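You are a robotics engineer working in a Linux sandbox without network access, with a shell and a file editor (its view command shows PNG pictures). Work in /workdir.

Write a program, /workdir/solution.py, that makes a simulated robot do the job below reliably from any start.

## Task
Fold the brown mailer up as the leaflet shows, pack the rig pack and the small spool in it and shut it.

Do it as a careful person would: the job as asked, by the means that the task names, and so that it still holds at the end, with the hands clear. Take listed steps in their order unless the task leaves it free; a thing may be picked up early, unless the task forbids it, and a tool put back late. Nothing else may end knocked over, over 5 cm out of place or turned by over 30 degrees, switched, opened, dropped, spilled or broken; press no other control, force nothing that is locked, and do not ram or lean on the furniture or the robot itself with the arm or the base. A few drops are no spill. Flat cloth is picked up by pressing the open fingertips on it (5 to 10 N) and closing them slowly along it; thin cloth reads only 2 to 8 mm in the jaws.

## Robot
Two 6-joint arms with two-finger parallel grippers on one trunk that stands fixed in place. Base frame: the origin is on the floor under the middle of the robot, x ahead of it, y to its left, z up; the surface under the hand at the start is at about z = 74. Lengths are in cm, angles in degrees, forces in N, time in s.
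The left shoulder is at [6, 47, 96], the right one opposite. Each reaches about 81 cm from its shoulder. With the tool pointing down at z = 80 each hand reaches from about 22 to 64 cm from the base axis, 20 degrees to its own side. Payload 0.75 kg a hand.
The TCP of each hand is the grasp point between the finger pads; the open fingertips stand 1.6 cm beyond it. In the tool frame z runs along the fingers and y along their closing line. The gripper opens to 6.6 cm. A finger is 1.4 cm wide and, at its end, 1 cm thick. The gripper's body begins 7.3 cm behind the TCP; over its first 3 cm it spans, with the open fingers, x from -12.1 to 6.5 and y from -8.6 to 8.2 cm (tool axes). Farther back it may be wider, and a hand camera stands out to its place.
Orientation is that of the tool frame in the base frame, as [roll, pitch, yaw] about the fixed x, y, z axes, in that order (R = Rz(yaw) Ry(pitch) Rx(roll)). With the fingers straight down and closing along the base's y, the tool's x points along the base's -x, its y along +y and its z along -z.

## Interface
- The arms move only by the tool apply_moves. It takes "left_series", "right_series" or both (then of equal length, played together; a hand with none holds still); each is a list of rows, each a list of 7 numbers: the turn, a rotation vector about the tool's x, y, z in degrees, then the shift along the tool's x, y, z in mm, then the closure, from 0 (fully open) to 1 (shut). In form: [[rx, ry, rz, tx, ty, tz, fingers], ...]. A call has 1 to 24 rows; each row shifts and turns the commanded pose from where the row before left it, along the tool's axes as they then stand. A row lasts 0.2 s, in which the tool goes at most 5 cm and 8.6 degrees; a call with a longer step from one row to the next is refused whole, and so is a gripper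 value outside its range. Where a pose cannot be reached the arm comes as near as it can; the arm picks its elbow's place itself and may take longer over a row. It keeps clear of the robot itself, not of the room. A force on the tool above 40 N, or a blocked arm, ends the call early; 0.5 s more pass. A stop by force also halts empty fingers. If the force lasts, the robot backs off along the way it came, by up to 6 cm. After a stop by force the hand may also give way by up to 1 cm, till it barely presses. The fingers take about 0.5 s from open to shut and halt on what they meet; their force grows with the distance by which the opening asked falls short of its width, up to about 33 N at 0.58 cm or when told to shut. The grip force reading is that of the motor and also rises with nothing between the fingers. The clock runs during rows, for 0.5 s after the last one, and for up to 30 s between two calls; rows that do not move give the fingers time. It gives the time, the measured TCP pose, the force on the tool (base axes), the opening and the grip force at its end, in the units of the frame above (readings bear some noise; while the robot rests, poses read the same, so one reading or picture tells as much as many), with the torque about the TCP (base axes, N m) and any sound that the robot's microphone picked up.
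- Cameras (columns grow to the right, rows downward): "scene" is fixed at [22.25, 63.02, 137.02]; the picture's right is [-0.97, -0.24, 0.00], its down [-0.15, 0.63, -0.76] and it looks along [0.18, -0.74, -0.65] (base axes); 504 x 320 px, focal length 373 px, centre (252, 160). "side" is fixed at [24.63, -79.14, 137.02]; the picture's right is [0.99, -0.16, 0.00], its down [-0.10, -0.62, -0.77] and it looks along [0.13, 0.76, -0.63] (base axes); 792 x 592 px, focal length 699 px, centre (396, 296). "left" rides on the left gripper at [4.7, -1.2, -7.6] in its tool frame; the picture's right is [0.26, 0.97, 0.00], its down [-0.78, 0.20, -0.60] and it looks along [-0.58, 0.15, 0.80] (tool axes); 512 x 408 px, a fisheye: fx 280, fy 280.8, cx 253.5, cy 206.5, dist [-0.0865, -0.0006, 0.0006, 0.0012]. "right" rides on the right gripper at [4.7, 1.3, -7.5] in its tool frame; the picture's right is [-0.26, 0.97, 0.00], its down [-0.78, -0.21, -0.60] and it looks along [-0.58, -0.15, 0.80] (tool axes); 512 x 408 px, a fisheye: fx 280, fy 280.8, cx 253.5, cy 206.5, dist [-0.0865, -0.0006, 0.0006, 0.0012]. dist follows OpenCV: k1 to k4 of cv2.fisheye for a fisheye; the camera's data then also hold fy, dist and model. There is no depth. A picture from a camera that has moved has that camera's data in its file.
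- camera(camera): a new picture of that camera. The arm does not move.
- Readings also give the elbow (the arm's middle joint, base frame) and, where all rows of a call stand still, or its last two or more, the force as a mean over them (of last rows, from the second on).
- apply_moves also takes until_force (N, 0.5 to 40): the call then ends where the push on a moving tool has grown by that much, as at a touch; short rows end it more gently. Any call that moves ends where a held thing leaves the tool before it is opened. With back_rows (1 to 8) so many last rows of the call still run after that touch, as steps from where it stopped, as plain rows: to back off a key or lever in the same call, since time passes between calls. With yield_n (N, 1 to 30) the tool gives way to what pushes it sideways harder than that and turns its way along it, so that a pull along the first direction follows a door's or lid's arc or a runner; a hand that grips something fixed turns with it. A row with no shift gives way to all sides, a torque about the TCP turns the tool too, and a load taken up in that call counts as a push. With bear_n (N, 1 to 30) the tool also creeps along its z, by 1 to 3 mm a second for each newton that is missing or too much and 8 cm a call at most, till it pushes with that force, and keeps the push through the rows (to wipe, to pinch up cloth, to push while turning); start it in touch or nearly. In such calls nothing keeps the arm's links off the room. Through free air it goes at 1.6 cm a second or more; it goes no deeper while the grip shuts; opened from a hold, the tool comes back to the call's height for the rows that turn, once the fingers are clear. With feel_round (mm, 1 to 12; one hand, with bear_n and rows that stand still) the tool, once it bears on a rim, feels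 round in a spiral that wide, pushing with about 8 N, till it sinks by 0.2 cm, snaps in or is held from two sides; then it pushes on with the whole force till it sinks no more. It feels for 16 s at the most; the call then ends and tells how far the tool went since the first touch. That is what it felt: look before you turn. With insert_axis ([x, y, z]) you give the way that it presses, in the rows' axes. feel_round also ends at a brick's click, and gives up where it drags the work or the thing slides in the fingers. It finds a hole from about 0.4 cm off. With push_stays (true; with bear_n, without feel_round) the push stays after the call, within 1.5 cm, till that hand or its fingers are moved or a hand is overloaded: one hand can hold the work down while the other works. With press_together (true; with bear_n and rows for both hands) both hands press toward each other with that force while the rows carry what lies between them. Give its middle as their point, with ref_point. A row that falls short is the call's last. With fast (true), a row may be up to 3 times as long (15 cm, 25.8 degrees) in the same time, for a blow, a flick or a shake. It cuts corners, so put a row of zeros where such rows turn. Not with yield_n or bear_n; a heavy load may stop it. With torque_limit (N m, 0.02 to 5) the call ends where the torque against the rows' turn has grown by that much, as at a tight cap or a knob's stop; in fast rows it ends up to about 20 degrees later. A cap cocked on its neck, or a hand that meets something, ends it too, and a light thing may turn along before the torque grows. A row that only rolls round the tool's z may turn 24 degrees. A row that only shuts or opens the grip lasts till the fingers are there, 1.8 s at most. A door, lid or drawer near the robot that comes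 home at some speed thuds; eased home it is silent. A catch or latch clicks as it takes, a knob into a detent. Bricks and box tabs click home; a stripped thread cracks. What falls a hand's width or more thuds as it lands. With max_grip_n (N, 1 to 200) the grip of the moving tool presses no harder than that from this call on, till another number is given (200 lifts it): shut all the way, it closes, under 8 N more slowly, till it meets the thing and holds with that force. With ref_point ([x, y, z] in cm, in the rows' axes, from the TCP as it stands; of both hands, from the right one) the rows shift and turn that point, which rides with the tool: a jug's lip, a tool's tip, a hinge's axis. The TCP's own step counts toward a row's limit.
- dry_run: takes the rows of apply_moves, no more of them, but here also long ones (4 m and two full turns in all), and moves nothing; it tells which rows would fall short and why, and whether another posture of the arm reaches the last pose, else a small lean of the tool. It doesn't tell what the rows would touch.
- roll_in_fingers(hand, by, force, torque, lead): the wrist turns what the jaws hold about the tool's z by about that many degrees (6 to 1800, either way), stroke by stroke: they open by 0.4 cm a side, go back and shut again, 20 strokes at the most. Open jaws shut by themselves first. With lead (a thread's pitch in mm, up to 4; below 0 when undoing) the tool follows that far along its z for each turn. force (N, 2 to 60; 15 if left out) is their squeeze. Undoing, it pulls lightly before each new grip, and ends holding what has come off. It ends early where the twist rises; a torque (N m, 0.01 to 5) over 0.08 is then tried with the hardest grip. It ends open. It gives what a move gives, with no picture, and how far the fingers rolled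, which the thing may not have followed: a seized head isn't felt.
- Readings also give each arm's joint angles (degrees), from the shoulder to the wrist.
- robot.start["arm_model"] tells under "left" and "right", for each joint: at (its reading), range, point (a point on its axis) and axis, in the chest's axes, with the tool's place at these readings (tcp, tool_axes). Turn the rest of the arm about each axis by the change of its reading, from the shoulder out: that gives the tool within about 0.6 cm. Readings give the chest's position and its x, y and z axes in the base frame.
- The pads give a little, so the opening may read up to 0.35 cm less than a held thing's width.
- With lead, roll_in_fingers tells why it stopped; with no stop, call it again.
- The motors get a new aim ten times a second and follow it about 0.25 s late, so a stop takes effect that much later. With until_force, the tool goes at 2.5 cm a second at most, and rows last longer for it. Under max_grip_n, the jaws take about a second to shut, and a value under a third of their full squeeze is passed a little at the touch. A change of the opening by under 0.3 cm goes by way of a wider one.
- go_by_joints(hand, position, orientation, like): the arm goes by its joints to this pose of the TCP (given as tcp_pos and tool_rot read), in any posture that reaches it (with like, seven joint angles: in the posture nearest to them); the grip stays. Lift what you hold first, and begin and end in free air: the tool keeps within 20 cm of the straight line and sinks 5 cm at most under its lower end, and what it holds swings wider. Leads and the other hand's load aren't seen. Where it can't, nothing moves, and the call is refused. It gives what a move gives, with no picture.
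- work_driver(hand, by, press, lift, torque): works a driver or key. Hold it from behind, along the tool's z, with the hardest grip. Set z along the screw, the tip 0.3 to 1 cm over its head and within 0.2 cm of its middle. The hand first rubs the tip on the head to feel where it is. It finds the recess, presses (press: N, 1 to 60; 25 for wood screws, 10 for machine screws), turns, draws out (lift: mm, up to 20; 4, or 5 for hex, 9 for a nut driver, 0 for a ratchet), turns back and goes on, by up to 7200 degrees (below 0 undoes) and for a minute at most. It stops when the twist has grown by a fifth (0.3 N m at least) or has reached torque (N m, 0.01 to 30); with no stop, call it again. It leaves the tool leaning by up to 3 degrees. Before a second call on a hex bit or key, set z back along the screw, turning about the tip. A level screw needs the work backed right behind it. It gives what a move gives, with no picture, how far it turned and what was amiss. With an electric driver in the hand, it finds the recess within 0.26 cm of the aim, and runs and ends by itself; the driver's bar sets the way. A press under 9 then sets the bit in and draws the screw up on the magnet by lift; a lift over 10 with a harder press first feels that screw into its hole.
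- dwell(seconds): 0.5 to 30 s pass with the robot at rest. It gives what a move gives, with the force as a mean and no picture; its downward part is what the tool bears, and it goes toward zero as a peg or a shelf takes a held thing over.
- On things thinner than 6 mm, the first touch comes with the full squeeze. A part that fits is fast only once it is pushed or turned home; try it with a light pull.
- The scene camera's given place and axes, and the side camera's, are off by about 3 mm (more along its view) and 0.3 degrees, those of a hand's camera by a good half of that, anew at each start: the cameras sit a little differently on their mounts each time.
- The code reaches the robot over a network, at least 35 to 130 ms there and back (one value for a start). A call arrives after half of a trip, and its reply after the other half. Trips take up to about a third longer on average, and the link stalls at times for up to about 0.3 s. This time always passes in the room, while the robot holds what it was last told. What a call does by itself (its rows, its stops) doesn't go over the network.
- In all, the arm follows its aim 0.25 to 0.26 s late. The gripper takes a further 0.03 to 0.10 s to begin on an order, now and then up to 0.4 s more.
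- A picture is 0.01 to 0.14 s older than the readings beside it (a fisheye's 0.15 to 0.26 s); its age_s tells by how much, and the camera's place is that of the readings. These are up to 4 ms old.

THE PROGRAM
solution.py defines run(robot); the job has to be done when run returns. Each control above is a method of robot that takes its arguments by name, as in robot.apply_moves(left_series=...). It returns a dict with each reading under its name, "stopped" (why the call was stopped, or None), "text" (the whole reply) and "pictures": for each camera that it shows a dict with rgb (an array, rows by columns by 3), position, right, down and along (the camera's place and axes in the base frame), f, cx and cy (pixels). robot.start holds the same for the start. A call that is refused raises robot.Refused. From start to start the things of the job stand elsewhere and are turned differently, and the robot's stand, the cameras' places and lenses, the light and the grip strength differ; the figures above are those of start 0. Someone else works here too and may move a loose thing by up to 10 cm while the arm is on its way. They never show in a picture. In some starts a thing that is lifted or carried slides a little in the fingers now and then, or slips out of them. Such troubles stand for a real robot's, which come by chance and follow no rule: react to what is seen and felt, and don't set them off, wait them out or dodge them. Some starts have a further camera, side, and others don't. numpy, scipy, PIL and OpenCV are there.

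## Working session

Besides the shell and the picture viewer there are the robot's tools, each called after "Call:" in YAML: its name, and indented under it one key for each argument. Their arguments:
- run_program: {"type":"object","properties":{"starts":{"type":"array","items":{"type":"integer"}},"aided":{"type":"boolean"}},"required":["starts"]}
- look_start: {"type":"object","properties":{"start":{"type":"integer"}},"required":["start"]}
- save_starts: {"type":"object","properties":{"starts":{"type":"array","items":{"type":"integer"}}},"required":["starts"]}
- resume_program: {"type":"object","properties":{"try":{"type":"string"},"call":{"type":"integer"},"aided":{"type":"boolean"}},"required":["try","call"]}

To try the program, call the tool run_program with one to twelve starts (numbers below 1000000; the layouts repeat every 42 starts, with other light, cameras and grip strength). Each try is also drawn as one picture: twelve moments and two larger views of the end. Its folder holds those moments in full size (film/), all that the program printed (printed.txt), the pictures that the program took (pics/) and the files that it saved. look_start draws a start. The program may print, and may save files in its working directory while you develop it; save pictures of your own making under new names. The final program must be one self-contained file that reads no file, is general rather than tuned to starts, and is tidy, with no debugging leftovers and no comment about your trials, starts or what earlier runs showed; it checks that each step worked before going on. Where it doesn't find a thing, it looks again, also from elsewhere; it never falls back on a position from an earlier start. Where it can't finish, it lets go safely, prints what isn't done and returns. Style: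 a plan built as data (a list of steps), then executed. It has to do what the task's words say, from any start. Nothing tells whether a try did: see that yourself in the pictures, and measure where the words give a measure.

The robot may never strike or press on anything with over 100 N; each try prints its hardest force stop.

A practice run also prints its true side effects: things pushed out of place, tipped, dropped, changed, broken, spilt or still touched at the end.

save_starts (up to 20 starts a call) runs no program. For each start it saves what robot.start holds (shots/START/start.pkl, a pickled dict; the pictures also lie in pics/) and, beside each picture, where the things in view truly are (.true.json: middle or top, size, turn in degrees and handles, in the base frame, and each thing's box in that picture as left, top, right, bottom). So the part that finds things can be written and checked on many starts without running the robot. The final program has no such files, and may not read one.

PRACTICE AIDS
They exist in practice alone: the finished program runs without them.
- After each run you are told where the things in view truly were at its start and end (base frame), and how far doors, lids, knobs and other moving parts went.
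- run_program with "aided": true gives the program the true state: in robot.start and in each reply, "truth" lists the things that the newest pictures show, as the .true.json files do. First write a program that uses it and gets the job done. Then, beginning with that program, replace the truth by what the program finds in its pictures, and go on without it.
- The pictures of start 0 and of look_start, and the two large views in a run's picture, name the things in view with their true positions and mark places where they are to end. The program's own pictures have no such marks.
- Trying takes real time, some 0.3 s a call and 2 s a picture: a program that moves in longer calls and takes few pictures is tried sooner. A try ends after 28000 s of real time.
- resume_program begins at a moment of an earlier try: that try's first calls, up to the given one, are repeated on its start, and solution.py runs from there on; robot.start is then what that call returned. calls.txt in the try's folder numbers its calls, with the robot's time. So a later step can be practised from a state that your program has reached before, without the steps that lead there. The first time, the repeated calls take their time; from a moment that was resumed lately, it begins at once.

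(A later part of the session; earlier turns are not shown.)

```bash
cd /workdir; cat parts/1_base.py
```

```text
"""Folds the brown mailer, packs the rig pack and the small spool in it and shuts it.

The job is the list PLAN at the end of this file. Lengths are in cm, angles in degrees,
forces in N. The mailer's own frame has X along its long side, Y toward the lid and Z up,
with the origin on the table under the middle of its base.
"""
import re
from dataclasses import dataclass, field, replace
from functools import cached_property
from itertools import product

import cv2
import numpy as np
from scipy import ndimage
from scipy.optimize import least_squares
from scipy.spatial import cKDTree
from scipy.spatial.transform import Rotation

EX, EY, EZ = np.eye(3)
NOTHING = np.zeros(3)
TABLE = 74.0


class Stuck(Exception):
    """A move could not be made, or did not do what it should."""


# ---------------------------------------------------------------- geometry

def sind(angle):
    return np.sin(np.radians(angle))


def cosd(angle):
    return np.cos(np.radians(angle))


def wrap(angle):
    return (angle + 180) % 360 - 180


def length(v):
    return np.sqrt(np.sum(np.square(v), -1))


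def unit(v):
    return v / (length(v)[..., None] + 1e-12)


def heading(azimuth):
    return np.array([cosd(azimuth), sind(azimuth), 0])


def turn(vector):
    """The rotation matrix of a rotation vector."""
    return cv2.Rodrigues(np.radians(np.asarray(vector, float)))[0]


def turn_of(R):
    return Rotation.from_matrix(R).as_rotvec(degrees=True)


def frame(z, y):
    return np.column_stack([np.cross(y, z), y, z])


def hand_axes(azimuth, tilt, spin, lean=0):
    """Fingers down and closing along spin, then tilted so that the wrist moves toward
    azimuth; lean turns the hand about its closing line and raises its wide side."""
    return turn(heading(azimuth + 90) * tilt) @ frame(-EZ, heading(spin)) @ turn(-EY * lean)


# ---------------------------------------------------------------- the arms

SHOULDER = {'left': np.array([6., 47, 96]), 'right': np.array([6., -47, 96])}
MIRROR = {'left': -1, 'right': 1}
UPPER_ARM, FOREARM, HAND, TIP, OPEN = np.array([5.955, 0, 30]), 30., 19.97, 1.6, 6.6
TOOL = np.array([[0, 0, 1.], [0, 1, 0], [-1, 0, 0]])
LOWEST = np.array([-175, -104, 2, -175, -105, -175.])
HIGHEST = np.array([175, 70, 178, 175, 126, 175.])
STIFFNESS = np.array([2.6, 4.4, 5.5, .9, 1.7, .5])


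def chain(hand, q):
    """The axis of each joint, a point on each axis, and the tool's axes."""
    s = MIRROR[hand]
    waist = turn(EZ * s * q[0])
    fore = waist @ turn(EY * (q[1] + q[2] - 90))
    rolled = fore @ turn(EX * s * q[3])
    R = rolled @ turn(EY * q[4]) @ turn(EX * s * q[5]) @ TOOL
    shoulder = SHOULDER[hand]
    elbow = shoulder + waist @ turn(EY * q[1]) @ UPPER_ARM
    wrist = elbow + FOREARM * fore[:, 0]
    axes = [s * EZ, waist[:, 1], waist[:, 1], s * fore[:, 0], rolled[:, 1], s * R[:, 2]]
    return np.array(axes), np.array([shoulder, shoulder, elbow, wrist, wrist, wrist]), R


def tool_pose(hand, q):
    _, points, R = chain(hand, q)
    return points[3] + HAND * R[:, 2], R


def flipped(q):
    """The other wrist posture for the same tool pose."""
    return np.r_[q[:3], wrap(q[3] + 180), -q[4], wrap(q[5] + 180)]


def joints_for(hand, p, R, near=None):
    s, upper = MIRROR[hand], length(UPPER_ARM)
    crank = np.degrees(np.arctan2(UPPER_ARM[0], UPPER_ARM[2]))
    wrist = p - HAND * R[:, 2] - SHOULDER[hand]
    far = length(wrist)
    if not 5 < far < upper + FOREARM - .04:
        return None
    waist = np.degrees(np.arctan2(wrist[1], wrist[0]))
    rise = np.arcsin(wrist[2] / far) + np.arccos((upper**2 + far**2 - FOREARM**2) / (2 * upper * far))
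    shoulder = 90 - crank - np.degrees(rise)
    elbow = 180 + crank - np.degrees(np.arccos((upper**2 + FOREARM**2 - far**2) / (2 * upper * FOREARM)))
    M = (turn(EZ * waist) @ turn(EY * (shoulder + elbow - 90))).T @ R @ TOOL.T
    rest = [s * np.arctan2(M[1, 0], -M[2, 0]), np.arccos(min(1, max(-1, M[0, 0]))), s * np.arctan2(M[0, 1], M[0, 2])]
    q = np.r_[s * waist, shoulder, elbow, np.degrees(rest)]
    if near is None:
        return q
    return near + min(wrap(q - near), wrap(flipped(q) - near), key=lambda d: abs(d).sum())


def leeway(postures):
    """Degrees left to a joint's limit, a stretched elbow or a straight wrist."""
    Q = np.atleast_2d(postures)
    return min((Q - LOWEST).min(), (HIGHEST - Q).min(), Q[:, 2].min() - 18, abs(Q[:, 4]).min() - 10) - 2


@dataclass
class Way:
    """A pose of the fingertips to go through. What is left out stays as it was."""
    p: np.ndarray = None
    R: np.ndarray = None
    gap: float = None
    push: np.ndarray = None
    rows: int = 1
    step: float = 3.
    box: 'Box' = None       # the mailer as it will be by then
    touch: float = 6.5      # so much of the fingers may touch it


class Arm:
    """One arm: what it reads, what it was told, and how it strays from both."""
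    DOUBT = np.array([2, 1, 1, 4, 4, 4, .7, .7, .7, .18, .18, .18])

    def __init__(self, name, reply):
        self.name = name
        self.errors = np.zeros(12)          # of the joints, the shoulder's place and the camera's
        self.read(reply)
        self.aim, self.want = self.read_pose, self.q
        self.gap, self.push = OPEN, NOTHING
        self.last_way = np.zeros(6)         # the direction in which each joint last moved
        self.extra_lag, self.samples = np.zeros((2, 6)), np.ones((2, 6))

    def read(self, reply):
        angles = Rotation.from_euler('xyz', reply[self.name + '_tool_rot'], degrees=True)
        self.read_pose = np.array(reply[self.name + '_tcp_pos']), angles.as_matrix()
        self.width = reply[self.name + '_grip_width']
        self.force = np.array(reply[self.name + '_ft_force'])
        self.q = np.delete(reply[self.name + '_joint angles'], 2)
        finer = joints_for(self.name, *self.read_pose, self.q)
        if finer is not None and abs(finer - self.q).max() < .3:
            self.q = finer

    def pose(self, q, errors=None):
        """The true fingertip place and tool axes at the read joint angles q."""
        errors = self.errors if errors is None else errors
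        p, R = tool_pose(self.name, q + errors[:6])
        return p + errors[6:9] + TIP * R[:, 2], R

    def posture(self, p, R, near=None):
        near = None if near is None else near + self.errors[:6]
        q = joints_for(self.name, p - self.errors[6:9] - TIP * R[:, 2], R, near)
        return None if q is None else q - self.errors[:6]

    def higher(self, q, rise):
        """The same wrist angles with the wrist higher, drawn in where the arm would be stretched."""
        if rise == 0:
            return q
        _, points, R = chain(self.name, q)
        wrist = points[3] - points[0] + rise * EZ
        wrist[:2] *= min(1, np.sqrt(max(56**2 - wrist[2]**2, 400)) / length(wrist[:2]))
        return np.r_[joints_for(self.name, wrist + points[0] + HAND * R[:, 2], R)[:3], q[3:]]

    def filled(self, ways):
        last = Way(*self.pose(self.want), self.gap, self.push)
        for way in ways:
            kept = {key: getattr(last, key) for key in ('p', 'R', 'gap', 'push') if getattr(way, key) is None}
            last = replace(way, **kept)
            yield last

    def path(self, ways, swing=6.):
        """Rows of (joint angles, opening, push) along straight lines through the ways."""
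        (p, R), q, push, rows = self.pose(self.want), self.want, self.push, []
        for way in self.filled(ways):
            vector = turn_of(R.T @ way.R)
            n = int(np.ceil(max(way.rows, length(way.p - p) / way.step, length(vector) / swing) - 1e-6))
            for part in np.arange(1, n + 1) / n:
                q = self.posture(p + (way.p - p) * part, R @ turn(vector * part), q)
                if q is None or (q < LOWEST + 1).any() or (q > HIGHEST - 1).any():
                    raise Stuck(f'the {self.name} arm does not reach')
                rows.append((q, way.gap, push + (way.push - push) * part))
            p, R, push = way.p, way.R, way.push
        return rows

    def commands(self, path):
        """Joint commands that make up for the soft joints' sag and friction and give the push."""
        at, way, out = self.q, self.last_way, []
        for q, _, push in path:
            moves = abs(q - at) > .08
            way, at = np.where(moves, np.sign(q - at), way), np.where(moves, q, at)
            axes, points, R = chain(self.name, q)
            torque = lambda place, force: (axes * np.cross(place - points, force)).sum(1) / 100
            masses = [(1, .79, points[1] + .69 * (points[2] - points[1])),
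                      (2, .74, points[2] + .62 * (points[3] - points[2])), (5, .75, points[3] + R @ [-.5, 0, 8.5])]
            weight = sum(torque(place, -9.81 * kg * EZ) * (np.arange(6) <= link) for link, kg, place in masses)
            sag = np.array([0, .15, .35, 0, 0, 0]) + weight * [0, .17, 0, .7, .5, 0]
            friction = np.array([.17, .55 + .08 * abs(weight[1]), .45, .22, .22, .22])
            lead = way * max(0, 1 - length(push) / 8)
            lag = sag - lead * friction + self.extra_lag[0] * (1 + lead) / 2 + self.extra_lag[1] * (1 - lead) / 2
            out.append((q - lag + torque(points[3] + HAND * R[:, 2], push) / STIFFNESS, way))
        return out

    def learn(self, before):
        """After a move through free air: note how far each joint stayed behind."""
        miss = self.q - self.want
        for j in np.flatnonzero(((self.want - before) * self.last_way > .4) & (abs(miss) < 2)):
            side = int(self.last_way[j] < 0)
            self.samples[side, j] += 1
            self.extra_lag[side, j] += miss[j] * max(.25, 1 / self.samples[side, j])


class Rig:
    """Turns paths into calls of the robot."""

    def __init__(self, robot):
        self.robot = robot
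        self.arms = {name: Arm(name, robot.start) for name in SHOULDER}
        self.clicks = 0

    def listen(self, reply):
        self.clicks += len(re.findall('heard.*click', reply['text']))
        return reply

    def take(self, reply):
        for arm in self.arms.values():
            arm.read(reply)
        return self.listen(reply)

    def picture(self, camera):
        return self.listen(self.robot.camera(camera=camera))['pictures'][camera]

    def wait(self, seconds):
        self.take(self.robot.dwell(seconds=seconds))

    def jump(self, arm, q):
        """Go by the joints; this also makes the commanded pose known again after a stop."""
        p, R = tool_pose(arm.name, q)
        angles = Rotation.from_matrix(R).as_euler('xyz', degrees=True)
        reply = self.take(self.robot.go_by_joints(hand=arm.name, position=p.tolist(), orientation=angles.tolist(),
                                                  like=np.insert(q, 2, 0).tolist()))
        arm.aim, arm.want, arm.last_way, arm.push = (p, R), q, np.zeros(6), NOTHING
        if reply['stopped'] or abs(arm.q - q).max() > 12:
            self.give_up([arm], reply['stopped'] or 'the arm took another posture')

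    def give_up(self, arms, why):
        for arm in arms:
            arm.aim, arm.want, arm.push = arm.read_pose, arm.q, NOTHING
        raise Stuck(why)

    def play(self, paths, squeeze=200, free=False, sliding=False):
        """Play the arms' paths together. With sliding, card may slip from between the fingers."""
        count = max(map(len, paths.values()))
        paths = {arm: path + path[-1:] * (count - len(path)) for arm, path in paths.items()}
        commands = {arm: arm.commands(path) for arm, path in paths.items()}
        rows, marks = self.rows(paths, commands)
        for first in range(0, len(marks), 24):
            series = {arm.name + '_series': rows[arm][first:first + 24] for arm in paths}
            reply = self.take(self.robot.apply_moves(max_grip_n=squeeze, **series))
            stopped = reply['stopped'] or ('out of reach' in reply['text'] and 'a row fell short')
            row = re.search(r'row (\d+)', reply['text']) if stopped else None
            i, aims = marks[min(first + (int(row[1]) if row else 24), len(marks)) - 1]
            slid = stopped and sliding and 'left the tool' in stopped
            for arm, path in paths.items():
                if slid:
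                    self.jump(arm, commands[arm][i][0])
                else:
                    arm.aim = aims[arm]
                (arm.want, arm.gap, arm.push), arm.last_way = path[i], commands[arm][i][1]
            if slid:
                eased = {arm: [(arm.want, arm.gap + .3, arm.push)] + path[i + 1:] for arm, path in paths.items()}
                return self.play(eased, squeeze, free, sliding)
            if stopped:
                self.give_up(paths, stopped)
        if free and count > 4:
            for arm, path in paths.items():
                arm.learn(path[-4][0])

    @staticmethod
    def rows(paths, commands):
        """The robot's rows, and for each the index in the paths and the commanded poses after it."""
        rows, marks, aims = {arm: [] for arm in paths}, [], {arm: arm.aim for arm in paths}
        for i in range(len(next(iter(paths.values())))):
            goals = {arm: tool_pose(arm.name, commands[arm][i][0]) for arm in paths}
            size = max(max(length(p - aims[arm][0]) / 4.9, length(turn_of(aims[arm][1].T @ R)) / 8.5)
                       for arm, (p, R) in goals.items())
            for left in range(int(size) + 1, 0, -1):
                for arm, (p, R) in list(aims.items()):
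                    vector, shift = turn_of(R.T @ goals[arm][1]) / left, (goals[arm][0] - p) / left
                    closure = np.clip(1 - paths[arm][i][1] / OPEN, 0, 1)
                    rows[arm].append(np.r_[vector, R.T @ shift * 10, closure].tolist())
                    aims[arm] = p + shift, R @ turn(vector)
                marks.append((i, dict(aims)))
        return rows, marks

    def go(self, arm, *ways, **how):
        self.play({arm: arm.path(ways)}, **how)
```

```bash
cd /workdir; cat parts/2_model.py
```

```text
# ---------------------------------------------------------------- shapes

SIDE = {'L': -1, 'R': 1}
CARD = .3


def mirrored(points):
    return [(-x, y) for x, y in points[::-1]]


def blank():
    """The outline of each panel in the flat blank, and the hinges as (parent, point, way out)."""
    halves = {'base': [(8.83, -5.15), (8.83, 5.15)], 'front': [(8.5, -10.95), (8.5, -5.15)],
              'back': [(8.5, 5.15), (8.5, 10.95)], 'lid': [(7.68, 10.95), (7.68, 20.96)],
              'tuck': [(7.3, 20.96), (7.3, 24), (7, 25.1), (6.2, 25.9), (5.1, 26.2)]}
    outlines = {name: half + mirrored(half) for name, half in halves.items()}
    hinges = {'front': ('base', (0, -5.15), (0, -1)), 'back': ('base', (0, 5.15), (0, 1)),
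              'lid': ('back', (0, 10.95), (0, 1)), 'tuck': ('lid', (0, 20.96), (0, 1))}
    ear = [(8.5, 5.5), (13.1, 5.5), (13.3, 6), (13.3, 9.2), (10.8, 10.65), (8.5, 10.8)]
    paired = {'back_ear': ('back', ear), 'front_ear': ('front', [(x, -y) for x, y in ear[::-1]]),
              'outer': ('base', [(8.83, -5.3), (14.62, -5.3), (14.62, 5.3), (8.83, 5.3)]),
              'top': ('outer{}', [(14.62, -4.95), (15.31, -4.95), (15.31, 4.95), (14.62, 4.95)]),
              'inner': ('top{}', [(15.31, -4.92), (20.95, -4.6), (20.95, 4.6), (15.31, 4.92)]),
              'wing': ('lid', [(7.68, 11.1), (9, 11.55), (10.3, 12.4), (11.5, 13.7), (12.7, 15.5), (12.7, 18.65),
                               (7.68, 20.4)])}
    for (name, (parent, points)), (side, sign) in product(paired.items(), SIDE.items()):
        outlines[name + side] = points if sign > 0 else mirrored(points)
        hinges[name + side] = parent.format(side), (sign * points[0][0], 0), (sign, 0)
    return {name: np.array(points, float) for name, points in outlines.items()}, hinges


OUTLINES, HINGES = blank()
PANELS = list(OUTLINES)


def borders():
    """For each panel the lines (nx, ny, -d) that bound it."""
    lines = np.zeros((len(PANELS), 10, 3), np.float32)
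    for row, points in zip(lines, OUTLINES.values()):
        out = unit(np.roll(points, -1, 0) - points)[:, ::-1] * [1, -1]
        row[:] = np.resize(np.c_[out, -(out * points).sum(1)], row.shape)
    return lines


BORDERS = borders()


def beyond(flat, panels=slice(None)):
    """How far points (panel, point, xy) lie outside their panels' outlines."""
    lines = BORDERS[panels]
    return (lines[..., :2] @ np.swapaxes(flat[..., :2], -1, -2) + lines[..., 2:]).max(-2)


def rest_after(angle):
    """Where a crease springs back to after it was held at an angle."""
    return .635 * np.sign(angle) * max(abs(angle) - 15, 0)


class Box:
    """The mailer: its pose (x, y, yaw) and its hinge angles. Three more entries tell how it is
    held: lift, tip (raises the right end) and rock (raises the front)."""

    def __init__(self, pose, angles=()):
        self.pose = np.array(pose, float)
        self.angles = {**dict.fromkeys([*HINGES, 'lift', 'tip', 'rock'], 0.), **dict(angles)}
        tip, rock = self['tip'], self['rock']
        self.R = turn(EZ * self.pose[2]) @ turn([-rock, -tip, 0])
        self.origin = np.r_[self.pose[:2], TABLE + self['lift'] + 8.98 * abs(sind(tip)) + 5.3 * abs(sind(rock))]
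        self.placed = {'base': (self.R, self.at(0, 0, CARD / 2))}

    def __getitem__(self, name):
        return self.angles[name]

    def at(self, x, y, z):
        return self.R @ [x, y, z] + self.origin

    def folded(self, **angles):
        return Box(self.pose, {**self.angles, **angles})

    def moved(self, pose):
        return Box(pose, self.angles)

    def panel(self, name):
        """The rotation and shift that take the flat blank's points to this panel's place."""
        if name not in self.placed:
            parent, (x, y), (dx, dy) = HINGES[name]
            R, shift = self.panel(parent)
            folded = R @ turn([dy * self[name], -dx * self[name], 0])
            self.placed[name] = folded, shift + (R - folded) @ [x, y, 0]
        return self.placed[name]

    def on(self, name, x, y, z=0):
        R, shift = self.panel(name)
        return R @ [x, y, z] + shift

    @cached_property
    def frames(self):
        return tuple(np.array(column, np.float32) for column in zip(*map(self.panel, PANELS)))

    def corners(self):
        return np.vstack([points @ self.panel(name)[0][:, :2].T + self.panel(name)[1]
                          for name, points in OUTLINES.items()])

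    def tool(self, *args):
        return self.R @ hand_axes(*args)

    def pinch(self, name, at, azimuth, sign):
        """A hand that lies in a panel's plane and comes from an azimuth of the flat blank."""
        R = self.panel(name)[0]
        return self.on(name, *at), frame(-R @ heading(azimuth), sign * R[:, 2])

    def distance(self, points, but=()):
        chosen = [i for i, name in enumerate(PANELS) if name not in but]
        R, shift = (column[chosen] for column in self.frames)
        flat = (points.astype(np.float32) - shift[:, None]) @ R
        return np.hypot(np.maximum(beyond(flat, chosen), 0), np.maximum(abs(flat[..., 2]) - CARD / 2, 0)).min()

    def apart(self, other):
        """How far the mailer's ends lie from those of another state."""
        return length(self.pose[:2] - other.pose[:2]) + abs(wrap(self.pose[2] - other.pose[2])) / 5

    def toward(self, *states, count=None):
        """Close states from this one through the given ones."""
        out = []
        for a, b in zip((self,) + states, states):
            move, change = b.pose - a.pose, {name: b[name] - a[name] for name in a.angles}
            n = count or int(max(length(move[:2]) / 1.5, abs(move[2]) / 4, max(map(abs, change.values())) / 5)) + 1
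            out += [Box(a.pose + move * part, {name: a[name] + change[name] * part for name in change})
                    for part in np.arange(1, n + 1) / n]
        return out


def skin(a, b, step):
    """Points on the solid between two rectangles (x0, x1, y0, y1, z)."""
    layers, points = np.linspace(a, b, int(abs(b[4] - a[4]) / step) + 2), []
    for i, (x0, x1, y0, y1, z) in enumerate(layers):
        xs, ys = (np.linspace(lo, hi, int((hi - lo) / step) + 2) for lo, hi in ((x0, x1), (y0, y1)))
        points += [(x, y, z) for x, y in product(xs, ys) if i in (0, len(layers) - 1) or x in (x0, x1) or y in (y0, y1)]
    return np.array(points)


BODY = np.vstack([skin((-2, 2, -7.6, 7.6, -9.4), (-2, 2, -7.6, 7.6, -11.6), 1.4),
                  skin((-3, 3, -2.6, 2.6, -11.6), (-3, 3, -2.6, 2.6, -24), 2.2),
                  skin((3.5, 6.3, -2.3, 2.3, -9), (3.5, 6.6, -2.3, 2.3, -12), 1.6),
                  skin((-10.9, -10.2, -2.3, 2.3, -10), (-12.1, -6, -2.3, 2.3, -12.2), 1.6),
                  skin((-12.1, -3, -2.3, 2.3, -12.6), (-7, -3, -2.3, 2.3, -16.3), 2)])
FINGER = np.vstack([skin((-.67, .67, 0, .85, 0), (-2.4, 2.4, 0, 2.2, -6.3), .9),
                    skin((-2.4, 2.4, 0, 2.3, -7), (-2.2, 2.2, 0, 2.5, -9), 1.3)])
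SHUT_FINGERS = np.vstack([FINGER, FINGER * [1, -1, 1]])


def hand_points(p, R, gap, without=-1):
    """Points on the hand, without so much of the fingers' ends."""
    finger = FINGER[FINGER[:, 2] < -without] + [0, gap / 2, 0]
    return np.vstack([BODY, finger, finger * [1, -1, 1]]) @ R.T + p


def forearm_points(arm, q):
    _, points, _ = chain(arm.name, q + arm.errors[:6])
    return np.linspace(points[3], points[2], 14) + arm.errors[6:9]


def lowest(R, gap=0):
    """How far the fingertips' lowest corner lies under their middle."""
    return .67 * abs(R[2, 0]) + (.8 + gap / 2) * abs(R[2, 1])


def touching(box, name, at, R, off=0):
    """The place from which shut fingers touch a panel's outer face near a point."""
    flat = SHUT_FINGERS @ R.T @ box.panel(name)[0] + [*at, 0]
    over = beyond(flat, PANELS.index(name)) < 0
    return box.on(name, *at, -CARD / 2 - off - flat[over, 2].max())


def behind(edge, inward, up, slope, depth, R, gap=0, off=0):
    """The place from which the leading fingertip touches a sloping plane from behind,
    at some depth under an edge that lies in that plane."""
    normal, along = inward * sind(slope) + up * cosd(slope), np.cross(inward, up)
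    across = R[:, 1] * np.sign(R[:, 1] @ inward + 1e-9)
    corners = [across * y + R[:, 0] * x for y in (gap / 2 + .85, gap / 2 if gap else -.85) for x in (-.67, .67)]
    corner = max(corners, key=lambda c: c @ normal)
    return edge - depth * (up * sind(slope) - inward * cosd(slope)) - off * normal - corner + (corner @ along) * along
```

```bash
cd /workdir; cat parts/3_eyes.py
```

```text
# ---------------------------------------------------------------- seeing

COARSE = 4      # pixels to a cell of the coarse picture


def edge_samples(step=.6):
    """Points along the panels' edges: panel, place, direction, and the hinge that lies there."""
    samples = []
    for index, (name, points) in enumerate(OUTLINES.items()):
        near = [hinge for hinge, (parent, _, _) in HINGES.items() if name in (hinge, parent)]
        for a, b in zip(points, np.roll(points, -1, 0)):
            n = int(length(b - a) / step)
            for p in a + (b - a) * (np.arange(n)[:, None] + .5) / max(n, 1):
                in_notch = abs(p[0]) < 1.3 and p[1] < -10.9
                in_tab = abs(p[0]) > 20.9 and abs(p[1]) < 1.2
                hinges = [h for h in near if abs((p - HINGES[h][1]) @ HINGES[h][2]) < .01]
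                if n > 1 and not in_notch and not in_tab:
                    samples.append((index, [*p, 0], [*unit(b - a), 0], PANELS.index((hinges or ['base'])[0])))
    return map(np.array, zip(*samples))


def turns_with(panel, hinge):
    return panel == hinge or panel != 'base' and turns_with(HINGES[panel][0], hinge)


EDGE_PANEL, EDGE_POINT, EDGE_WAY, EDGE_HINGE = edge_samples()
TURNS_WITH = {hinge: np.array([turns_with(panel, hinge) for panel in PANELS]) for hinge in HINGES}


def robot_balls(arm):
    """Balls (x, y, z, radius) that cover an arm."""
    p, R = arm.pose(arm.q)
    finger = [(0, side * (arm.width / 2 + y), z, radius) for side in (-1, 1) for y, z, radius in
              ((.2, -.3, .6), (.4, -1.2, .9), (.6, -2.4, 1.3), (.9, -3.8, 1.8), (1.2, -5.6, 2.4), (1.3, -8, 2.6))]
    body = [(0, y, -10.5, 2.8) for y in (-6.5, -3.2, 0, 3.2, 6.5)] + [(0, 0, z, 4.2) for z in (-14, -18, -22)]
    balls = np.array(finger + body + [(5, 0, -10.5, 2.8), (-9.5, 0, -12.5, 3.6), (-5, 0, -14, 3)])
    _, points, _ = chain(arm.name, arm.q)
    links = np.vstack([forearm_points(arm, arm.q), np.linspace(points[1], points[2], 8)])
    return np.vstack([np.c_[balls[:, :3] @ R.T + p, balls[:, 3]], np.c_[links, np.full(len(links), 5.)]])


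class Camera:
    """A camera's lens, the errors of its given place, and the table's colour as it sees it."""
    DOUBT = np.array([.4, .4, .4, .3, .3, .3])

    def __init__(self, picture, arm=None):
        self.arm, self.own_errors = arm, np.zeros(6)
        self.centre = np.array([picture['cx'], picture['cy']])
        self.focal = np.array([picture['f'], picture.get('fy', picture['f'])])
        self.bend = picture['dist'] if picture.get('model') == 'fisheye' else None
        self.table, self.table_share = None, -1
        self.height, self.width = picture['rgb'].shape[:2]
        cells = np.stack(np.meshgrid(np.arange(self.width // COARSE), np.arange(self.height // COARSE)), -1)
        self.rays = self.rays_at(cells * COARSE + (COARSE - 1) / 2).astype(np.float32)

    def radius(self, angle):
        if self.bend is None:
            return np.tan(np.minimum(angle, 1.4))
        return angle * np.polyval([*self.bend[::-1], 1], angle**2)

    def pixels(self, points):
        off = length(points[..., :2]) + 1e-9
        radius = self.radius(np.minimum(np.arctan2(off, points[..., 2]), 1.7))
        return self.centre + self.focal * points[..., :2] * (radius / off)[..., None]

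    def rays_at(self, pixels):
        flat, angles = (pixels - self.centre) / self.focal, np.linspace(0, 1.4, 400)
        angle = np.interp(length(flat), self.radius(angles), angles)[..., None]
        return np.concatenate([unit(flat) * np.sin(angle), np.cos(angle)], -1)


@dataclass
class Place:
    """Where a camera is. Its errors are reckoned as a shift and a turn about the pivot."""
    position: np.ndarray
    axes: np.ndarray
    pivot: np.ndarray

    def carried(self, R, shift):
        return Place(R @ self.position + shift, R @ self.axes, R @ self.pivot + shift)

    def off(self, offset):
        R = turn(offset[3:])
        return self.carried(R, self.pivot - R @ self.pivot + offset[:3])

    def offset_to(self, other):
        R = other.axes @ self.axes.T
        return np.r_[other.position + R @ (self.pivot - self.position) - self.pivot, turn_of(R)]


class View:
    """One picture, sorted into card, background and robot."""

    def __init__(self, picture, camera, arms):
        self.camera, self.q = camera, camera.arm and camera.arm.q
        self.given = Place(np.array(picture['position']), np.array([picture[k] for k in ('right', 'down', 'along')]).T,
                           np.array(picture['position']))
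        self.place = self.reckoned(camera.arm.errors if camera.arm else camera.own_errors)
        self.rgb = cv2.GaussianBlur(picture['rgb'].astype(np.float32), (0, 0), .8)
        balls = np.vstack([robot_balls(arm) for arm in arms])
        toward = balls[:, :3] - self.place.position
        nearness = np.sqrt(np.maximum(length(toward)**2 - balls[:, 3]**2, 1))
        ahead = length(toward) > balls[:, 3] + .5
        self.hidden = (self.rays() @ (toward / nearness[:, None])[ahead].T.astype(np.float32) > 1).any(-1)
        self.coarse = cv2.resize(self.rgb, self.hidden.shape[::-1], interpolation=cv2.INTER_AREA)
        self.note_table()
        self.brown, self.light = self.tones(self.rgb)
        brown, light = self.tones(self.coarse)
        self.evidence = np.where(brown > .07, 1, -(light > -.55).astype(np.float32)) * ~self.hidden

    def reckoned(self, errors):
        """The camera's place, if these are the errors of its arm or mount."""
        arm = self.camera.arm
        if not arm:
            return replace(self.given.off(errors), pivot=np.array([36, 14, TABLE]))
        (p0, R0), (p1, R1) = arm.pose(self.q, np.zeros(12)), arm.pose(self.q, errors)
        R = R1 @ R0.T
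        return replace(self.given.carried(R, p1 - R @ p0 + R1 @ errors[9:]), pivot=p1)

    def rays(self):
        return self.camera.rays @ self.place.axes.T.astype(np.float32)

    def landing(self, rays, z=TABLE):
        return self.place.position + rays * ((z - self.place.position[2]) / np.minimum(rays[..., 2:], -1e-3))

    def pixels(self, points):
        return self.camera.pixels((points - self.place.position) @ self.place.axes)

    def coarse_at(self, image, points, outside=0):
        cells = (self.pixels(points) - (COARSE - 1) / 2) / COARSE
        return ndimage.map_coordinates(image, [cells[..., 1], cells[..., 0]], order=1, cval=outside)

    def note_table(self):
        x, y, _ = np.moveaxis(self.landing(self.rays()), -1, 0)
        colours = self.coarse[(abs(x - 42) < 17) & (abs(y - 8) < 32) & ~self.hidden]
        if len(colours) < 50:
            colours = self.coarse.reshape(-1, 3)
        colours = colours[colours.sum(1) >= .5 * np.percentile(colours.sum(1), 70)]
        warmth = (colours[:, 0] - colours[:, 2]) / (colours.sum(1) + 1)
        table = colours[abs(warmth - np.percentile(warmth, 15)) < .03]
        if len(table) > self.camera.table_share:
            self.camera.table, self.camera.table_share = np.median(table, 0), len(table)

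    def tones(self, rgb):
        """Brownness and log brightness, both 0 on the table."""
        rgb = rgb / self.camera.table
        total = rgb.sum(-1)
        return (rgb[..., 0] - rgb[..., 2]) / (total + .15), np.log(total / 3 + .03)

    def edges(self, box, reach):
        """Look for the mailer's visible edges within reach of where they should be."""
        R, shift = box.frames
        folded = np.array([name == 'base' or abs(box[name]) > 25 for name in PANELS])[EDGE_HINGE]
        panel, flat, flat_way = EDGE_PANEL[folded], EDGE_POINT[folded], EDGE_WAY[folded]
        place = lambda vectors: np.einsum('nij,nj->ni', R[panel], vectors)
        way, eye = place(flat_way), self.place.position
        out = unit(np.cross(way, place(flat) + shift[panel] - eye))
        out *= np.sign((out * np.cross(way, R[panel, :, 2])).sum(1))[:, None]
        flat = flat + EZ * CARD / 2 * np.sign((out * R[panel, :, 2]).sum(1))[:, None]
        points = place(flat) + shift[panel]

        eye_flat = np.einsum('pi,pij->pj', eye - shift, R)[:, None]
        covered, backed = False, False
        for off in (-.15, .3):
            seen = (points + off * out - shift[:, None]) @ R
            part = eye_flat[..., 2] / (eye_flat[..., 2] - seen[..., 2] + 1e-9)
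            hit = (part > 0) & (beyond(eye_flat + part[..., None] * (seen - eye_flat)) < .05)
            hit[panel, np.arange(len(panel))] = False
            covered, backed = covered | (hit & (part < 1) & (abs(seen[..., 2]) > .2)).any(0), hit.any(0)
        clear = self.coarse_at(self.hidden.astype(np.float32), points, 1) < .3
        keep = clear & ~covered & (length(np.cross(way, unit(points - eye))) > .25)
        panel, flat, points, way, out, backed = (a[keep] for a in (panel, flat, points, way, out, backed))

        pixel = self.pixels(points)
        along, across = ((self.pixels(points + .05 * v) - pixel) / .05 for v in (way, out))
        across -= unit(along) * (across * unit(along)).sum(1)[:, None]
        scale = length(across)
        span = np.maximum(reach, 2.5 / scale)
        steps = np.arange(-23, 24) * np.maximum(span / 20, .5 / scale)[:, None]
        spots = pixel[:, None] + steps[..., None] * across[:, None] + np.array([-.2, 0, .2])[:, None, None, None] * along[:, None]
        brown, light = (ndimage.map_coordinates(image, [spots[..., 1], spots[..., 0]], order=1, cval=none).mean(0)
                        for image, none in ((self.brown, 0), (self.light, -3)))
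        steps, inner, outer = steps[:, 3:-3], np.s_[:, :-6], np.s_[:, 6:]
        rim = (brown[inner] - brown[outer]) / .06 * (light[outer] > -.6) * (brown[outer] < .09)
        fold = np.minimum(abs(light[inner] - light[outer]) / .1, 4) * (np.minimum(brown[inner], brown[outer]) > .04)
        strength = np.where(backed[:, None], fold, rim) * (abs(steps) <= span[:, None])
        best = (strength * (1 - .4 * (steps / span[:, None])**2)).argmax(1)[:, None]
        peak = np.take_along_axis(strength, best, 1)
        weight = np.maximum(strength - .6 * peak, 0) * (abs(np.arange(41) - best) <= 5) + 1e-9
        miss = (weight * steps).sum(1) / weight.sum(1)
        dark = (light[:, 17:30].min(1) < -.6) & (brown[:, 17:30].min(1) < .03)
        normal = unit(np.cross(way, points + miss[:, None] * out - eye)) @ self.place.axes
        spread = np.hypot(.6 / scale, np.where(backed, .12, .05))
        return Edges(panel, flat, normal, spread, miss, peak[:, 0] > 1, backed, dark)


@dataclass
class Edges:
    panel: np.ndarray
    flat: np.ndarray        # the sample's place in the flat blank
    normal: np.ndarray      # of the plane through the camera in which the edge was found
    spread: np.ndarray
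    miss: np.ndarray
    found: np.ndarray
    backed: np.ndarray      # there is card behind it
    dark: np.ndarray        # too dark to tell

    def tally(self):
        """Points for the edges that are where they should be, and the count of those that are and aren't."""
        right = self.found & (abs(self.miss) < 2.2 * self.spread)
        wrong = ~right & ~self.dark
        rim = ~self.backed
        return np.array([np.where(rim, right - 1. * wrong, .6 * right - .3 * wrong).sum(),
                         (right & rim).sum(), (wrong & rim).sum()])


@dataclass
class Fit:
    box: Box
    places: list
    spread: np.ndarray
    score: float
    right: int
    wrong: int

    @property
    def good(self):
        return self.right > 25 and self.right > 1.5 * self.wrong


POSE = ['x', 'y', 'yaw']


def changed(box, names, change):
    change = dict(zip(names, change))
    return Box(box.pose + [change.pop(name, 0) for name in POSE],
               {**box.angles, **{name: box[name] + by for name, by in change.items()}})


def slopes(box, names, panel, points):
    """How points of the mailer move with each of the named quantities."""
    out, local = [], (points - box.origin) @ box.R
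    for name in names:
        if name in HINGES:
            parent, at, (dx, dy) = HINGES[name]
            axis = np.radians(box.panel(parent)[0] @ [dy, -dx, 0])
            out.append(np.cross(axis, points - box.on(parent, *at)) * TURNS_WITH[name][panel, None])
        else:
            near = changed(box, [name], [.01])
            out.append((local @ near.R.T + near.origin - points) / .01)
    return np.reshape(out, (len(names), len(points), 3))


def fit(box, views, doubt, view_doubts, reaches):
    """Bring the mailer's edges onto those in the views. The doubts tell what may change, and how far."""
    names, places = list(doubt), [view.place for view in views]
    prior = 1 / np.concatenate([list(doubt.values()), *view_doubts])**2
    x, now = np.zeros(len(prior)), box
    blocks = [slice(len(names) + 6 * i, len(names) + 6 * i + 6) for i in range(len(views))]
    for reach in reaches:
        found = [view.edges(now, reach) for view in views]
        for _ in range(3):
            information, pull, (R, shift) = np.diag(prior), -prior * x, now.frames
            for view, edges, block in zip(views, found, blocks):
                points = np.einsum('nij,nj->ni', R[edges.panel], edges.flat) + shift[edges.panel]
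                normal = edges.normal @ view.place.axes.T
                miss = (normal * (points - view.place.position)).sum(1)
                J = np.zeros((len(miss), len(x)))
                J[:, :len(names)] = (slopes(now, names, edges.panel, points) * normal).sum(-1).T
                J[:, block] = -np.c_[normal, np.radians(np.cross(points - view.place.pivot, normal))]
                spread = np.maximum(edges.spread, reach / 7)
                weight = .3 * edges.found / spread**2 / (1 + (miss / spread / 1.8)**2)
                information, pull = information + J.T * weight @ J, pull - J.T @ (weight * miss)
            x += np.linalg.solve(information, pull)
            now = changed(box, names, x)
            for view, place, block in zip(views, places, blocks):
                view.place = place.off(x[block])
    tally = sum(view.edges(now, .45).tally() for view in views)
    result = Fit(now, [view.place for view in views], np.linalg.inv(information), tally[0] - prior @ x**2 / 2, *tally[1:])
    for view, place in zip(views, places):
        view.place = place
    return result


def search(box, views, span, swing, count=3):
    """The poses near the given one at which the mailer best covers brown and only brown."""
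    flat = Box((0, 0, 0), box.angles)
    R, shift = flat.frames
    inward = np.cross(EZ, EDGE_WAY)
    inside, around = ((np.einsum('nij,nj->ni', R[EDGE_PANEL], EDGE_POINT + off * inward) + shift[EDGE_PANEL])[::5]
                      for off in (1, -2))
    around = around[(around[:, 2] < TABLE + .5) & (np.array([flat.distance(p[None]) for p in around]) > 1.5)]
    points, sign = np.vstack([inside, around]), np.r_[np.ones(len(inside)), -np.ones(len(around))]
    points = points - TABLE * EZ
    reach, layers = span + 29, np.arange(int(points[:, 2].max()) + 2)
    steps = np.arange(-reach, reach + 1)
    grid = np.stack(np.meshgrid(box.pose[0] + steps, box.pose[1] + steps, TABLE + layers, indexing='ij'), -1)
    evidence = np.lib.stride_tricks.sliding_window_view(sum(view.coarse_at(view.evidence, grid) for view in views),
                                                        (2 * span + 1,) * 2, (0, 1))
    yaws = box.pose[2] + np.arange(-swing, swing + .1, 4)
    cells = [np.rint(points @ turn(EZ * yaw).T + [29, 29, 0]).astype(int) for yaw in yaws]
    scores = np.array([np.tensordot(sign, evidence[tuple(cell.T)], 1) for cell in cells])
    peaks = np.argwhere(scores == ndimage.maximum_filter(scores, 7))
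    best = sorted(peaks, key=lambda i: -scores[tuple(i)])[:count]
    return [box.moved([box.pose[0] + x - span, box.pose[1] + y - span, yaws[yaw]]) for yaw, x, y in best]


class Eyes:
    """The cameras, their calibration on the flat blank, and the looks at the mailer."""

    def __init__(self, rig):
        self.rig, self.shots = rig, []
        self.cameras = {name: Camera(picture, rig.arms.get(name)) for name, picture in rig.robot.start['pictures'].items()}
        self.fixed = [name for name in self.cameras if name not in rig.arms]

    def view(self, name, picture=None):
        return View(picture or self.rig.picture(name), self.cameras[name], self.rig.arms.values())

    @staticmethod
    def find_blank(views):
        doubts = [[1.5, 1.5, 1, 4, 4, 4] if view.camera.arm else [.5, .5, .5, .3, .3, .3] for view in views]
        fits = [fit(box, views, dict(x=3, y=3, yaw=6), doubts, (3, 2, 1.2, .7, .4))
                for box in search(Box((38, 15, -90)), views, 21, 180)]
        return max(fits, key=lambda found: found.score)

    def sight(self, view, blank):
        """Note where the flat blank says that this view's camera is."""
        fits, reckoned = [], view.place
        for seen in [blank] + (search(blank, [view], 6, 12, 1) if view.camera.arm else []):
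            R = blank.R @ seen.R.T
            view.place = reckoned.carried(R, blank.origin - R @ seen.origin)
            doubt = [3, 3, 3, 8, 8, 8] if view.camera.arm else [2, 2, .5, .4, .4, 2]
            fits.append(fit(blank, [view], {}, [doubt], (2.5, 1.8, 1.2, .7, .4, .3)))
        best = max(fits, key=lambda found: found.score)
        view.place = best.places[0] if best.good else reckoned
        if best.good:
            self.shots.append((view, best.places[0].carried(blank.R.T, -blank.R.T @ blank.origin), best.spread))
        return best.good

    def calibrate(self, blank, cameras):
        """Fit the cameras' and arms' errors to the sightings; with several cameras also the blank's pose."""
        errors = [camera.arm.errors if camera.arm else camera.own_errors for camera in cameras]
        doubt = np.concatenate([[3, 3, 5] if len(cameras) > 1 else [1e-3] * 3] + [(c.arm or c).DOUBT for c in cameras])
        ends = np.cumsum([3] + [len(e) for e in errors])
        shots = [(view, seen, cameras.index(view.camera), np.linalg.inv(np.linalg.cholesky(
            spread + np.diag([.1] * 3 + [.3] * 3 if view.camera.arm else [.03] * 6)**2)))
            for view, seen, spread in self.shots if view.camera in cameras]

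        def misses(x):
            box, parts = Box(blank.pose + x[:3]), np.split(x, ends)[1:]
            return np.concatenate([weight @ view.reckoned(parts[i]).offset_to(seen.carried(box.R, box.origin))
                                   for view, seen, i, weight in shots] + [x / doubt])
        x = least_squares(misses, np.concatenate([NOTHING] + errors), loss='soft_l1', f_scale=2, x_scale=doubt, ftol=1e-4).x
        for own, part in zip(errors, np.split(x, ends)[1:]):
            own[:] = part
        return Box(blank.pose + x[:3])

    @staticmethod
    def best_of(states, views, doubt):
        """The state that fits best. The first one is the expected one and gets a head start."""
        doubts = [[.2, .2, .2, .5, .5, .5] if view.camera.arm else [.15] * 6 for view in views]
        first = fit(states[0], views, doubt, doubts, (1.6, 1, .6, .4))
        first.score += 4
        others = [fit(state.moved(first.box.pose if first.good else state.pose), views, doubt, doubts, (1, .6, .4))
                  for state in states[1:]]
        return max([first] + others, key=lambda found: found.score)


class Table:
    """What stands on the table: the boards, which are low, and the leaflet, which leans away."""
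    CORNER, CELL, CELLS = np.array([10., -50]), .5, (160, 220)

    def __init__(self, views, blank):
        cells = np.moveaxis(np.indices(self.CELLS), 0, -1) * self.CELL + self.CORNER
        points = np.dstack([cells, np.full(self.CELLS, TABLE)])
        bare, wood = np.zeros(self.CELLS), np.zeros(self.CELLS)
        for view in views:
            eye = view.place.position
            past_stand = eye[0] + (cells[..., 0] - eye[0]) * (eye[2] - 84) / (eye[2] - TABLE) > 19
            steep = -unit(points - eye)[..., 2]
            weight = (view.coarse_at(view.hidden.astype(np.float32), points, 1) < .1) * past_stand * steep**2 * (steep > .3)
            pixels = view.pixels(points).astype(np.float32)
            brown, light = (cv2.remap(image, pixels, None, cv2.INTER_LINEAR) for image in (view.brown, view.light))
            plain = (abs(brown) < .035) & (abs(light + .08) < .37)
            bare += weight * np.where(plain, 1.5, -1. * (light > -.45))
            wood += weight * np.where(brown > .07, 1, -1. * (light > -.45))
        under = beyond(((points.reshape(-1, 3) - blank.origin) @ blank.R)[None]).min(0).reshape(self.CELLS) < 1.2
        free = self.opened(~self.opened(~(bare > 0) & ~under, 1.5), 2.5)
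        boards = np.zeros(self.CELLS, np.uint8)
        labels, count = ndimage.label(self.opened((wood > 0) & ~under, 1))
        for piece in (labels == i + 1 for i in range(count)):
            hull = cv2.fillConvexPoly(np.zeros_like(boards), cv2.convexHull(cv2.findNonZero(piece.astype(np.uint8))), 1)
            if piece.sum() > 60 and free[abs(self.away(hull) - 2.5) < 1].mean() > .3:
                boards |= hull
        ahead = cells - blank.pose[:2]
        leaflet = ~free & (self.away(boards) > 1) & (ahead[..., 0] > np.maximum(12, .8 * abs(ahead[..., 1])))
        self.to_board, self.to_leaflet = self.away(boards), self.away(self.opened(leaflet, 5))
        self.to_edge = self.away(free | (self.to_board < 2))

    def away(self, mask):
        return ndimage.distance_transform_edt(mask == 0) * self.CELL if mask.any() else np.full(self.CELLS, 99.)

    def opened(self, mask, width):
        return self.away(self.away(~mask) > width / 2) <= width / 2

    def at(self, grid, points):
        i, j = np.clip(np.rint((points[..., :2] - self.CORNER) / self.CELL).astype(int), 0, np.array(self.CELLS) - 1).T
        return grid[i, j].T

    def room(self, points, boards=2.7):
        """The least distance from the points to the leaflet, the boards' load and the robot's stand."""
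        x, height = points[:, 0], points[:, 2] - TABLE
        leaflet = self.at(self.to_leaflet, points)
        return min((leaflet + .25 * height - .5).min(), np.maximum(x - 18.5, height - 10).min(),
                   np.maximum(self.at(self.to_board, points) - .5, height - boards).min())
```

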